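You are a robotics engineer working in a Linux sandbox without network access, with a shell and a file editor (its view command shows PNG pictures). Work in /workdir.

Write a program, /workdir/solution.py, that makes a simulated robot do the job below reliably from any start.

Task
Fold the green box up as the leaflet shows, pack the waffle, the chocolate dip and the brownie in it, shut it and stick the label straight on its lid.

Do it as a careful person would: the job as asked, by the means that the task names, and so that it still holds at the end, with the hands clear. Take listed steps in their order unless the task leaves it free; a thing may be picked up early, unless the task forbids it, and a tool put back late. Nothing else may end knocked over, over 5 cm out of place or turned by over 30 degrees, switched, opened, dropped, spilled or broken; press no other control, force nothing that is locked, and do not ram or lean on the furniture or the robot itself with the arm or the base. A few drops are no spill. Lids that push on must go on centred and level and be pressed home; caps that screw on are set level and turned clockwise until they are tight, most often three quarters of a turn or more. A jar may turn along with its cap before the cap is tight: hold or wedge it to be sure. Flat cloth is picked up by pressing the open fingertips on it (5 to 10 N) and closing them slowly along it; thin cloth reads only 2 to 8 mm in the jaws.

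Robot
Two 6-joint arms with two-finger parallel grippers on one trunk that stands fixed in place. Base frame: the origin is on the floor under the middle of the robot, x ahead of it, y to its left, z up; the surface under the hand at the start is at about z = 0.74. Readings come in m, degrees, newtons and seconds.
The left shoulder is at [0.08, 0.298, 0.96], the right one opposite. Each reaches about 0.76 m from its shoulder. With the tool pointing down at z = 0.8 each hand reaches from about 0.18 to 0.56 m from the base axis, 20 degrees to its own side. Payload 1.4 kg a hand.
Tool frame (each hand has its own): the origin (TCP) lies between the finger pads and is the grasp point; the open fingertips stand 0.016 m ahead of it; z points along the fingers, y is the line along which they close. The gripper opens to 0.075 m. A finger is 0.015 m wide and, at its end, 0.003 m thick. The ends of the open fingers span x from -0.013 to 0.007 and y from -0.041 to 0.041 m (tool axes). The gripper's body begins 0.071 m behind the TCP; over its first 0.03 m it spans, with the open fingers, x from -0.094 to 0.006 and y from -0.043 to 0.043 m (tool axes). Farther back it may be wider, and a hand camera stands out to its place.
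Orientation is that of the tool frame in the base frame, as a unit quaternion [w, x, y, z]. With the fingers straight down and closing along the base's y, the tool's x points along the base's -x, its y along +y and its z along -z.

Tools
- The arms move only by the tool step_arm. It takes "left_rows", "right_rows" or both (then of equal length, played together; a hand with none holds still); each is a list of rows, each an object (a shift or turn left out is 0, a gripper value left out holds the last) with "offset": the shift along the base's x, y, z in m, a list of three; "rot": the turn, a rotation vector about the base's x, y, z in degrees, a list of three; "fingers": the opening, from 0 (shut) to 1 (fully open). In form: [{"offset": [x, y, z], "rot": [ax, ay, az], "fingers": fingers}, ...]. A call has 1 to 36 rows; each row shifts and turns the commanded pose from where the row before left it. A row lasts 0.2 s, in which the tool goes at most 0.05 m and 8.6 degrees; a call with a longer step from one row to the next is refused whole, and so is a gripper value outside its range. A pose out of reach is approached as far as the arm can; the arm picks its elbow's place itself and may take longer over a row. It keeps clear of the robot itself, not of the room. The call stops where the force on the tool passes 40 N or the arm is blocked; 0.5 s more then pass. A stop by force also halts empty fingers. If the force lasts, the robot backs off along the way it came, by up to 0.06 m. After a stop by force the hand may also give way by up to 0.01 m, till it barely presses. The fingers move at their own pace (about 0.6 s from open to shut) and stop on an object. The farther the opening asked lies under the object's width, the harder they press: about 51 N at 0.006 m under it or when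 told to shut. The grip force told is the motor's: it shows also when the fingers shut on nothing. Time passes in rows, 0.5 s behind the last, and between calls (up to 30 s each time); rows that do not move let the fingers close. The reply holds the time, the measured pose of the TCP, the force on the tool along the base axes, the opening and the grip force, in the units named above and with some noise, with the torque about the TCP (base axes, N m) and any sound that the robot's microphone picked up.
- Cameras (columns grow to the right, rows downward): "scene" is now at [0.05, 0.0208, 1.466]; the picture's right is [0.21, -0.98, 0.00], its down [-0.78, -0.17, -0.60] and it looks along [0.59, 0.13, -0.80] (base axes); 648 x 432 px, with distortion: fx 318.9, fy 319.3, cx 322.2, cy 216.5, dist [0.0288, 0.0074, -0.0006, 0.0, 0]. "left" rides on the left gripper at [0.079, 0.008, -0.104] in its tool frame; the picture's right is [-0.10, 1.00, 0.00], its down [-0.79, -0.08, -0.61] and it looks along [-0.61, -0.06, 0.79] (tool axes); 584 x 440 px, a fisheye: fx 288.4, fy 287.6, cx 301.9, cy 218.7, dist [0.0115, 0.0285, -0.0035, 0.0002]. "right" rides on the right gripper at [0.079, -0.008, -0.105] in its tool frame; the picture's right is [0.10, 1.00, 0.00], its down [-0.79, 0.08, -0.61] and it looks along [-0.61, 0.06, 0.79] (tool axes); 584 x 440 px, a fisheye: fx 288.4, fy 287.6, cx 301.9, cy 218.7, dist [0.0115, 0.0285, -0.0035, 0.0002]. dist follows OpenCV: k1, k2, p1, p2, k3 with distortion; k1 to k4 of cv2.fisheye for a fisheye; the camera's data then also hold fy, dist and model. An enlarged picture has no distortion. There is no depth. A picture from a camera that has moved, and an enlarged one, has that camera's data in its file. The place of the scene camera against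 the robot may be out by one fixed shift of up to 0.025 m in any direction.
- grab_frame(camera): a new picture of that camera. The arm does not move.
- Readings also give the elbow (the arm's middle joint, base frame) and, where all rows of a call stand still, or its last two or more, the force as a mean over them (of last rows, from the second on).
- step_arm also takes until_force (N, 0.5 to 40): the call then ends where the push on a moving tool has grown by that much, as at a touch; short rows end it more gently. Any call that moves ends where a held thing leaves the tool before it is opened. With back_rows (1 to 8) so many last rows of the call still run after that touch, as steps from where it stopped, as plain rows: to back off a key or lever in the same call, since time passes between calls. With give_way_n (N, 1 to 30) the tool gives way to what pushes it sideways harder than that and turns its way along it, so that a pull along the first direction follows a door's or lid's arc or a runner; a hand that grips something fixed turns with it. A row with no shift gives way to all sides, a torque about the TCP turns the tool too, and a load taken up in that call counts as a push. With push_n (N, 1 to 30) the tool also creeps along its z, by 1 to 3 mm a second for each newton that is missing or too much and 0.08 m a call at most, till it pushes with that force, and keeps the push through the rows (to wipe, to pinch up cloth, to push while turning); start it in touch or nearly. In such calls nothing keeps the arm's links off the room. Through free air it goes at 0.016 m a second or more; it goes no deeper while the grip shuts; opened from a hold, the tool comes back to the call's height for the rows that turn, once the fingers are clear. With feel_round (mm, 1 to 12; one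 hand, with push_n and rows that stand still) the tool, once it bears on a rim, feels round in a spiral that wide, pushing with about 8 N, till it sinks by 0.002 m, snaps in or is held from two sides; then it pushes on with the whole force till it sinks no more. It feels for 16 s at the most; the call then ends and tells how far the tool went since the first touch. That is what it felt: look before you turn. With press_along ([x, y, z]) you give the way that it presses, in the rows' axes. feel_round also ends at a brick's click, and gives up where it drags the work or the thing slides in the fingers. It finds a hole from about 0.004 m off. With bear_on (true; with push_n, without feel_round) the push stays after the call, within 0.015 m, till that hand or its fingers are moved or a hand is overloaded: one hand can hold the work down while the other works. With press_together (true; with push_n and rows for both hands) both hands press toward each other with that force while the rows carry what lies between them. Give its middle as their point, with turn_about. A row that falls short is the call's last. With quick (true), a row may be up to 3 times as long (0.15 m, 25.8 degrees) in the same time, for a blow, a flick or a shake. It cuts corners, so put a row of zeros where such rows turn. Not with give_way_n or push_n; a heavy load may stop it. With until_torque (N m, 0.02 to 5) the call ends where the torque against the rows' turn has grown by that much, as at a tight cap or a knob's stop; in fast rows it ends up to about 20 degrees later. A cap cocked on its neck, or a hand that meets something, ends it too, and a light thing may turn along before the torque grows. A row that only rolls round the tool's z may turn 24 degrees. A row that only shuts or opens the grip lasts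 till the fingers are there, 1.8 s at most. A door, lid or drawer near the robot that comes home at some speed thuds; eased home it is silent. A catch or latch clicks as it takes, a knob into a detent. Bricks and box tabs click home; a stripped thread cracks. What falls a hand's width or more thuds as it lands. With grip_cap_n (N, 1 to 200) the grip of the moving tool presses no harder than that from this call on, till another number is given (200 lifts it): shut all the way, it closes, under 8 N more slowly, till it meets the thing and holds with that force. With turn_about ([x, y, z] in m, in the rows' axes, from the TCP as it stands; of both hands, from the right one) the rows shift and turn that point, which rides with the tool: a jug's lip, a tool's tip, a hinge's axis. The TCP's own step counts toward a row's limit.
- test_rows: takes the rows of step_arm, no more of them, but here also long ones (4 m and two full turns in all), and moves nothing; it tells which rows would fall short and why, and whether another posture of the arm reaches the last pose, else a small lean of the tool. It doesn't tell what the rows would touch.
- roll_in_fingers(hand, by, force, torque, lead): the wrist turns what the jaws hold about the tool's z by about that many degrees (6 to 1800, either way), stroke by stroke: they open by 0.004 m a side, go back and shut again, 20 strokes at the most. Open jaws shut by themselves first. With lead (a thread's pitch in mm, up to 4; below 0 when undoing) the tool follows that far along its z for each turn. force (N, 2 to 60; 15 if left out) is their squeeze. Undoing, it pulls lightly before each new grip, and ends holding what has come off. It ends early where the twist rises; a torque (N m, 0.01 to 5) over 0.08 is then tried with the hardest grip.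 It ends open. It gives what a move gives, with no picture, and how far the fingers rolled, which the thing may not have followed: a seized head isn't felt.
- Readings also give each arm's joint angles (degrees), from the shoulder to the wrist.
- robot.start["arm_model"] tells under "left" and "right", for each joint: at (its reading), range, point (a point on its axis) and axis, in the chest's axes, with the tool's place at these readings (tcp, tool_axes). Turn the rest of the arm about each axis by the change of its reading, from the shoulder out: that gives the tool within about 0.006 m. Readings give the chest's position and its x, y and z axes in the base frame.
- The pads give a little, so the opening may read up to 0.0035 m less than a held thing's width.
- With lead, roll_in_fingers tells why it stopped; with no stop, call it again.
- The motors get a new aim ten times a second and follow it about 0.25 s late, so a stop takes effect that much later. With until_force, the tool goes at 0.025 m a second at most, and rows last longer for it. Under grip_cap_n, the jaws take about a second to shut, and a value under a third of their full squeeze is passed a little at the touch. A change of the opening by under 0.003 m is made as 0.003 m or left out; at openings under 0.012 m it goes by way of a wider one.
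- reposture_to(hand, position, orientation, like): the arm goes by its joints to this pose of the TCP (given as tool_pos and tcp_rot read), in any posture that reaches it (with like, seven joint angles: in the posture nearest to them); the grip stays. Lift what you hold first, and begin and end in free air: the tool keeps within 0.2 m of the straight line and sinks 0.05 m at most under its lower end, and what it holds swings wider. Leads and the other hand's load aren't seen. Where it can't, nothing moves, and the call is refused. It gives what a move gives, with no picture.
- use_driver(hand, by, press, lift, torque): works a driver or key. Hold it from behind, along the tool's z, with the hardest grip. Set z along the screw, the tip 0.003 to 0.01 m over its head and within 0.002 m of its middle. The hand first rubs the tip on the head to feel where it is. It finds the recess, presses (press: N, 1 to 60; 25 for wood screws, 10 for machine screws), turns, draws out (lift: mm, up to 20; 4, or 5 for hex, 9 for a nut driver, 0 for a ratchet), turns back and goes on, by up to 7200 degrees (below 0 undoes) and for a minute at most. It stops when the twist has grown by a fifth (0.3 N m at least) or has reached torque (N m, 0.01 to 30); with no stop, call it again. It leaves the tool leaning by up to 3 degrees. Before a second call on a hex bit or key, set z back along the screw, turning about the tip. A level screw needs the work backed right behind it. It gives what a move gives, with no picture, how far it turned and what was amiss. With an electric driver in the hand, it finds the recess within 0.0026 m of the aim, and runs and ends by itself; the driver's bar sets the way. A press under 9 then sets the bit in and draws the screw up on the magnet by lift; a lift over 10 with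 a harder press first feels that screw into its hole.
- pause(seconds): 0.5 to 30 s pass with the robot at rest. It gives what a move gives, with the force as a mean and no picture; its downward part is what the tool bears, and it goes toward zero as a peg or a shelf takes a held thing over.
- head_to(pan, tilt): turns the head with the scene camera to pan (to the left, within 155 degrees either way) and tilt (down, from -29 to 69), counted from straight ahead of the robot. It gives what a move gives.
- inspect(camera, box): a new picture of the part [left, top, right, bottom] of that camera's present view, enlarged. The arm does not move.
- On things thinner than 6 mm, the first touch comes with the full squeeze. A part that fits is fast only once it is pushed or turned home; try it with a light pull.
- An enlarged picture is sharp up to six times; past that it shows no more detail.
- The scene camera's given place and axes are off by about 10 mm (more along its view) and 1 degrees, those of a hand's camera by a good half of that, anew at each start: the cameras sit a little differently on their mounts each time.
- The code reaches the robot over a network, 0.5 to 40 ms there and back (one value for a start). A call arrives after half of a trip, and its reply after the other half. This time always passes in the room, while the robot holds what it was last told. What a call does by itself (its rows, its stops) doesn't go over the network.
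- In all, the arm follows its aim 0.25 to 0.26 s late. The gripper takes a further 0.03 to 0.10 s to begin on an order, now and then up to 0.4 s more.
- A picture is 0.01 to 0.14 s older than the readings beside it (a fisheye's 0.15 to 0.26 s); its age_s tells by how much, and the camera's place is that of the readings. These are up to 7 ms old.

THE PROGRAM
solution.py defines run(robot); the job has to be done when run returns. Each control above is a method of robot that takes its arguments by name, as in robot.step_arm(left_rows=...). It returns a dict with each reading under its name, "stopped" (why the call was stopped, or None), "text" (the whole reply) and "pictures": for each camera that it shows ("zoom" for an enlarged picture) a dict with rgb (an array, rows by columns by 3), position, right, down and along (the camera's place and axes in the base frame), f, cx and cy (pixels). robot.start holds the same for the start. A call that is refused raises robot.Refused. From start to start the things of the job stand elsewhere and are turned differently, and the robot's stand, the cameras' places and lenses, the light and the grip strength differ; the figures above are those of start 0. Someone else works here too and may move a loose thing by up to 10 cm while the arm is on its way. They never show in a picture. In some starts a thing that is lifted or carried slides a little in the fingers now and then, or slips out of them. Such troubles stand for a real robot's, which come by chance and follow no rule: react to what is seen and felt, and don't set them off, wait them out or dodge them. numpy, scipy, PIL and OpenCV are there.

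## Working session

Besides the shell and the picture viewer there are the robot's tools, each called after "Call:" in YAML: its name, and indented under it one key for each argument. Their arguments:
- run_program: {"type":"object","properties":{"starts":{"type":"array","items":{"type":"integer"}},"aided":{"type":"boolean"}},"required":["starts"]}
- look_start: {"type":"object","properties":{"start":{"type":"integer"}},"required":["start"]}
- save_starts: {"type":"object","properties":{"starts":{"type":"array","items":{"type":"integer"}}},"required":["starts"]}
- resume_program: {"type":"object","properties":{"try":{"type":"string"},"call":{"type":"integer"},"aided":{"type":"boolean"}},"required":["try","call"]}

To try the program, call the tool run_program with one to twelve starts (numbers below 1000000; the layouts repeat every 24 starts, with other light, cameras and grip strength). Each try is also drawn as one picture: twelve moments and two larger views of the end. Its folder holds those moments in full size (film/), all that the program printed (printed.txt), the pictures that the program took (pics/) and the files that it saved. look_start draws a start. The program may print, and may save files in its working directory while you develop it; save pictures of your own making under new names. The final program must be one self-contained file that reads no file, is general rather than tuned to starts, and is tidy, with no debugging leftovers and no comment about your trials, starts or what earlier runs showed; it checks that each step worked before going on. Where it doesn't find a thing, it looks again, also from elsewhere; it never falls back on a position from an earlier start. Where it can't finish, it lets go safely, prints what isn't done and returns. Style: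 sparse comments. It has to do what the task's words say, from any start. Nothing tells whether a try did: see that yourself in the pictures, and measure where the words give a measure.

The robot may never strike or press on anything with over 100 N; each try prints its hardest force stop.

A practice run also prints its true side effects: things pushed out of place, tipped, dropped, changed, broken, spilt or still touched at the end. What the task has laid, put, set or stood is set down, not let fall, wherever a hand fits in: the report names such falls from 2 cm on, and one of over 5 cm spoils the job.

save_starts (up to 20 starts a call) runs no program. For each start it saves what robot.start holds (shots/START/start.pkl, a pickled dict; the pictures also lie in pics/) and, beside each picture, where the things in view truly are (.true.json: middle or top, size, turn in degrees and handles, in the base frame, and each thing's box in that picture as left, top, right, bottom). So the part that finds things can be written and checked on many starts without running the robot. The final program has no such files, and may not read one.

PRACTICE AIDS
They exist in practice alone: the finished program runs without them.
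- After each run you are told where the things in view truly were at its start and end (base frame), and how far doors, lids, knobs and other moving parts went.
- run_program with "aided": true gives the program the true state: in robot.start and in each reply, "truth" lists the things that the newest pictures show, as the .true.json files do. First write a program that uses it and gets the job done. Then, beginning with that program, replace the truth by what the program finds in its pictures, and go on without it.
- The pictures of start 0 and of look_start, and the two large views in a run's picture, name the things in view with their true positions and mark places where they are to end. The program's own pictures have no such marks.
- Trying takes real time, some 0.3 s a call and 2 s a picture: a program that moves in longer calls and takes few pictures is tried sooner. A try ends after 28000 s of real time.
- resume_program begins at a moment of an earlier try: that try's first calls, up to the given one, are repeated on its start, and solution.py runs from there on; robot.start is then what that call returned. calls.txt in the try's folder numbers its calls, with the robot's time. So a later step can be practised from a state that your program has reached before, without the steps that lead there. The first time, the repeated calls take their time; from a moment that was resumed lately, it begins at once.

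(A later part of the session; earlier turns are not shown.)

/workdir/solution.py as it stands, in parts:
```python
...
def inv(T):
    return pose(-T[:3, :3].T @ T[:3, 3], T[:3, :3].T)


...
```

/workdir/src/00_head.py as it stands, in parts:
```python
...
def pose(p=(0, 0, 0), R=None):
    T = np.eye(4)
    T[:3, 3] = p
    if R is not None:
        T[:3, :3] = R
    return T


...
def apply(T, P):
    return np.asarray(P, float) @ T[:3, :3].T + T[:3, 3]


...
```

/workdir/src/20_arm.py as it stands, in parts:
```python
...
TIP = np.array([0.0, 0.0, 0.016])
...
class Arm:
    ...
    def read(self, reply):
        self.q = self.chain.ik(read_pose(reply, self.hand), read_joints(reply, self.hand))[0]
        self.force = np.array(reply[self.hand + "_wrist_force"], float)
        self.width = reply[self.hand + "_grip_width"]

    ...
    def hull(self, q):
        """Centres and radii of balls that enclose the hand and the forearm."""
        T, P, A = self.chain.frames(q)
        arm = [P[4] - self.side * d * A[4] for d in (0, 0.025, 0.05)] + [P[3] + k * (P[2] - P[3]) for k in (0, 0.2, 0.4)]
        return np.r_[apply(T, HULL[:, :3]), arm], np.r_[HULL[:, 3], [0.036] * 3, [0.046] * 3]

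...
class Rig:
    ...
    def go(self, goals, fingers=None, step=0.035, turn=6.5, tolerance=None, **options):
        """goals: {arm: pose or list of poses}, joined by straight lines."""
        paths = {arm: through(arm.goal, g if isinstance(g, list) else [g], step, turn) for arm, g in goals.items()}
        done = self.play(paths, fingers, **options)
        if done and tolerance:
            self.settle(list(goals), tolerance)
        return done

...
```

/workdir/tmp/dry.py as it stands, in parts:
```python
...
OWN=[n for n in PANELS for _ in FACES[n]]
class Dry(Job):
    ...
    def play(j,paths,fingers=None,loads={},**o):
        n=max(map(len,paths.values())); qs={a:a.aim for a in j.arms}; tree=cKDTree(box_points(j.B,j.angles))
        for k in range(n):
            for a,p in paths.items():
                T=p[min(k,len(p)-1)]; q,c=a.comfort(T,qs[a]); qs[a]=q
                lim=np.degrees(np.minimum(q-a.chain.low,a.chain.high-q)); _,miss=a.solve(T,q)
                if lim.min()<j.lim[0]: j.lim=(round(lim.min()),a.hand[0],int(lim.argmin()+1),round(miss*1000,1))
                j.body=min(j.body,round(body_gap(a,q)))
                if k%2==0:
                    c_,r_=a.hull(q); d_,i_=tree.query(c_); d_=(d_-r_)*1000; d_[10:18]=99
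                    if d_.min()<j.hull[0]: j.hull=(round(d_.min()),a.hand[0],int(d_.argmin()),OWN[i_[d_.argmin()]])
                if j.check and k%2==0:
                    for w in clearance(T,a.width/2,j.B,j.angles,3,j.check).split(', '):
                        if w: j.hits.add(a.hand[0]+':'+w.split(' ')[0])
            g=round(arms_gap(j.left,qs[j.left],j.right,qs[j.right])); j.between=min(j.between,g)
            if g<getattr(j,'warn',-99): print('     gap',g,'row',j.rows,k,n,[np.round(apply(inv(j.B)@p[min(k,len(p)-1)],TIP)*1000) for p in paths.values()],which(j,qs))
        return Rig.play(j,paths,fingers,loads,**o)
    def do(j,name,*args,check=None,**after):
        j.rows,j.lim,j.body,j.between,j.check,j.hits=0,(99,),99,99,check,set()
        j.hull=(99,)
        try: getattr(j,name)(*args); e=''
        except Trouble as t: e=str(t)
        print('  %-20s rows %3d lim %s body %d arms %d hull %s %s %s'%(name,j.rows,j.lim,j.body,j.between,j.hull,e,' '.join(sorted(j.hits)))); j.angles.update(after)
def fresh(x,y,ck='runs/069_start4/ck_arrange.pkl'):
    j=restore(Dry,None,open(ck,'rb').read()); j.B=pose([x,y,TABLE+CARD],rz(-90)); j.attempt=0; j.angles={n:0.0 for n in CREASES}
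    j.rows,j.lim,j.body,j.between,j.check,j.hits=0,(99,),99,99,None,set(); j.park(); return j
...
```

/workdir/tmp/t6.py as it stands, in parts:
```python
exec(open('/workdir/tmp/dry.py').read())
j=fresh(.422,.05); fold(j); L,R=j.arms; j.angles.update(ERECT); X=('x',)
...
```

```bash
cd /workdir && cat > tmp/t7.py <<'E'
exec(open('/workdir/tmp/dry.py').read())
for y in (.05,.15):
    j=fresh(.422,y); L,R=j.arms; j.angles.update(bearL=92,bearR=92,fearL=91,fearR=91,front=88,outerL=33,outerR=33,topL=20,topR=20); j.warn=3
    j.do('hold',L,(0.3,0.65,-1),23,17)
    j.do('raise_back_wall',R,back=90); j.go({L: L.goal @ pose([0, 0, -0.12])}); j.do('park',[L],check=('x',)); j.hwarn=4; j.do('roll_side',L)
    j.do('release',R,.25,.07); j.do('park',[R],check=('x',)); j.do('roll_side',R)
E
python3 - <<'E'
s=open('/workdir/tmp/dry.py').read()
s=s.replace("                    if d_.min()<j.hull[0]:","                    if d_.min()<getattr(j,'hwarn',-99): print('     hull',round(d_.min()),int(d_.argmin()),OWN[i_[d_.argmin()]],'row',j.rows,k,np.round(apply(inv(j.B)@T,TIP)*1000))\n                    if d_.min()<j.hull[0]:")
open('/workdir/tmp/dry.py','w').write(s)
E
python3 tmp/t7.py | sed 's/np.int64//g; s/array//g; s/np.float64//g' | cut -c1-150
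```

```text
  hold                 rows  28 lim (8, 'l', 4, (0.0)) body 61 arms 99 hull (13, 'l', 5, 'fearL')  
     gap -2 row 40 0 4 [([89., 48., 51.])] ((12), (12))
     gap -8 row 40 1 4 [([88., 44., 49.])] ((12), (12))
     gap -8 row 40 2 4 [([88., 41., 48.])] ((12), (12))
     gap -8 row 40 3 4 [([88., 38., 46.])] ((12), (12))
     gap -7 row 44 0 4 [([87., 35., 45.])] ((12), (12))
     gap -4 row 44 1 4 [([87., 33., 43.])] ((12), (12))
     gap -2 row 44 2 4 [([87., 30., 41.])] ((12), (12))
     gap 1 row 44 3 4 [([87., 27., 38.])] ((12), (12))
     gap 2 row 48 0 3 [([87., 26., 38.])] ((12), (12))
  raise_back_wall      rows  55 lim (8, 'r', 4, (0.0)) body 81 arms -8 hull (18, 'r', 8, 'front')  
  park                 rows  12 lim (8, 'l', 4, (0.0)) body 45 arms 30 hull (80, 'l', 0, 'tuck')  
     hull -2 20 tuck row 48 6 [-84.  -5.  38.]
     hull -6 20 tuck row 48 8 [-85.  -5.  33.]
     hull -7 20 tuck row 48 10 [-88.  -5.  28.]
     hull -10 20 tuck row 48 12 [-90.  -5.  24.]
     hull -16 20 tuck row 48 14 [-92.  -5.  21.]
     gap -1 row 48 14 17 [([-92.,  -5.,  21.])] ((12), (12))
     gap -7 row 48 15 17 [([-93.,  -5.,  20.])] ((12), (12))
     hull -22 20 tuck row 48 16 [-93.  -5.  19.]
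     gap -12 row 48 16 17 [([-93.,  -5.,  19.])] ((12), (12))
     hull -19 20 tuck row 71 0 [-95.  -5.  20.]
     gap -5 row 71 0 5 [([-95.,  -5.,  20.])] ((12), (12))
     hull -14 20 tuck row 71 2 [-97.  -5.  21.]
     hull -8 20 tuck row 71 4 [-100.   -5.   22.]
     hull 0 20 tuck row 79 0 [-100.   -3.   21.]
  roll_side            rows 106 lim (8, 'l', 4, (0.0)) body 97 arms -12 hull (-22, 'l', 20, 'tuck')  
  release              rows   8 lim (54, 'r', 5, (0.0)) body 89 arms 32 hull (15, 'r', 1, 'lid')  
  park                 rows  15 lim (8, 'r', 4, (0.0)) body 47 arms 49 hull (59, 'r', 1, 'tuck')  
     hull 3 20 tuck row 50 6 [84. -5. 38.]
     hull 0 20 tuck row 50 8 [85. -5. 33.]
     hull 1 20 tuck row 50 10 [88. -5. 28.]
     hull -2 20 tuck row 50 12 [90. -5. 24.]
     hull -8 20 tuck row 50 14 [92. -5. 21.]
     hull -14 20 tuck row 50 16 [93. -5. 19.]
     hull -11 20 tuck row 73 0 [95. -5. 20.]
     hull -6 20 tuck row 73 2 [97. -5. 21.]
     hull 0 20 tuck row 73 4 [100.  -5.  22.]
  roll_side            rows 108 lim (8, 'r', 4, (0.0)) body 81 arms 35 hull (-14, 'r', 20, 'tuck')  
  hold                 rows  26 lim (8, 'l', 4, (0.0)) body 72 arms 99 hull (12, 'l', 5, 'fearL')  
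     gap 1 row 43 0 4 [([89., 48., 51.])] ((12), (12))
     gap -5 row 43 1 4 [([88., 44., 49.])] ((12), (12))
     gap -5 row 43 2 4 [([88., 41., 48.])] ((12), (12))
     gap -5 row 43 3 4 [([88., 38., 46.])] ((12), (12))
     gap -3 row 47 0 4 [([87., 35., 45.])] ((12), (12))
     gap 0 row 47 1 4 [([87., 33., 43.])] ((12), (12))
  raise_back_wall      rows  58 lim (8, 'r', 4, (0.0)) body 69 arms -5 hull (20, 'r', 8, 'front')  
  park                 rows  10 lim (8, 'l', 4, (0.0)) body 55 arms 25 hull (80, 'l', 0, 'tuck')  
     hull -6 20 tuck row 48 8 [-85.  -5.  33.]
     hull -13 20 tuck row 48 10 [-88.  -5.  28.]
     hull -16 20 tuck row 48 12 [-90.  -5.  24.]
     hull -23 20 tuck row 48 14 [-92.  -5.  21.]
     gap 0 row 48 15 17 [([-93.,  -5.,  20.])] ((12), (12))
     hull -29 20 tuck row 48 16 [-93.  -5.  19.]
     gap -5 row 48 16 17 [([-93.,  -5.,  19.])] ((12), (12))
     hull -26 20 tuck row 71 0 [-95.  -5.  20.]
     hull -20 20 tuck row 71 2 [-97.  -5.  21.]
     hull -12 20 tuck row 71 4 [-100.   -5.   22.]
     hull -4 20 tuck row 79 0 [-100.   -3.   21.]
     hull 2 4 front row 86 2 [-100.   11.   10.]
     hull 2 4 front row 86 4 [-100.   11.   10.]
     hull 2 4 front row 91 0 [-100.   11.   10.]
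     hull 2 4 front row 91 2 [-100.   11.   10.]
     hull 2 4 front row 94 0 [-100.   11.   10.]
     hull 2 4 front row 94 2 [-100.   11.   10.]
     hull 2 4 front row 97 0 [-100.   11.   10.]
     hull 2 4 front row 97 2 [-100.   11.   10.]
  roll_side            rows 106 lim (8, 'l', 4, (0.0)) body 90 arms -5 hull (-29, 'l', 20, 'tuck')  
  release              rows   8 lim (37, 'r', 4, (0.0)) body 88 arms 38 hull (16, 'r', 1, 'lid')  
  park                 rows  17 lim (8, 'r', 4, (0.0)) body 47 arms 61 hull (59, 'r', 1, 'tuck')  
     hull 1 20 tuck row 52 14 [92. -5. 21.]
     hull -5 20 tuck row 52 16 [93. -5. 19.]
     hull -2 20 tuck row 75 0 [95. -5. 20.]
     hull 3 20 tuck row 75 2 [97. -5. 21.]
  roll_side            rows 110 lim (8, 'r', 4, (0.0)) body 68 arms 38 hull (-5, 'r', 20, 'tuck')  
```

```bash
cd /workdir && ls && wc -l src/*.py exp/aid.py && cat build.sh
```

```text
__pycache__
build.sh
exp
last.sh
pics
runs
shots
solution.py
src
src_bak_050
src_bak_065
src_bak_070
src_bak_071
start0
tmp
  142 src/00_head.py
  159 src/10_model.py
  331 src/20_arm.py
  127 src/30_calib.py
  127 src/50_job.py
   55 src/55_slide.py
  156 src/56_food.py
   69 src/57_layout.py
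  254 src/60_fold.py
  112 src/70_lid.py
   76 src/75_label.py
  135 src/80_main.py
   57 exp/aid.py
 1800 total
#!/bin/bash
# ./build.sh exp/x.py [checkpoint.pkl]
cd /workdir; (for f in src/*.py exp/dev.py $1; do cat $f; echo; echo; done
if [ -n "$2" ]; then python3 -c "
import base64,zlib,pickle,sys
b=open('$2','rb').read(); print('CK=%r'%base64.b64encode(zlib.compress(b)).decode()); print('resume at call',pickle.loads(b)[0],file=sys.stderr)"; fi) > solution.py; python3 -m py_compile solution.py && echo built
```

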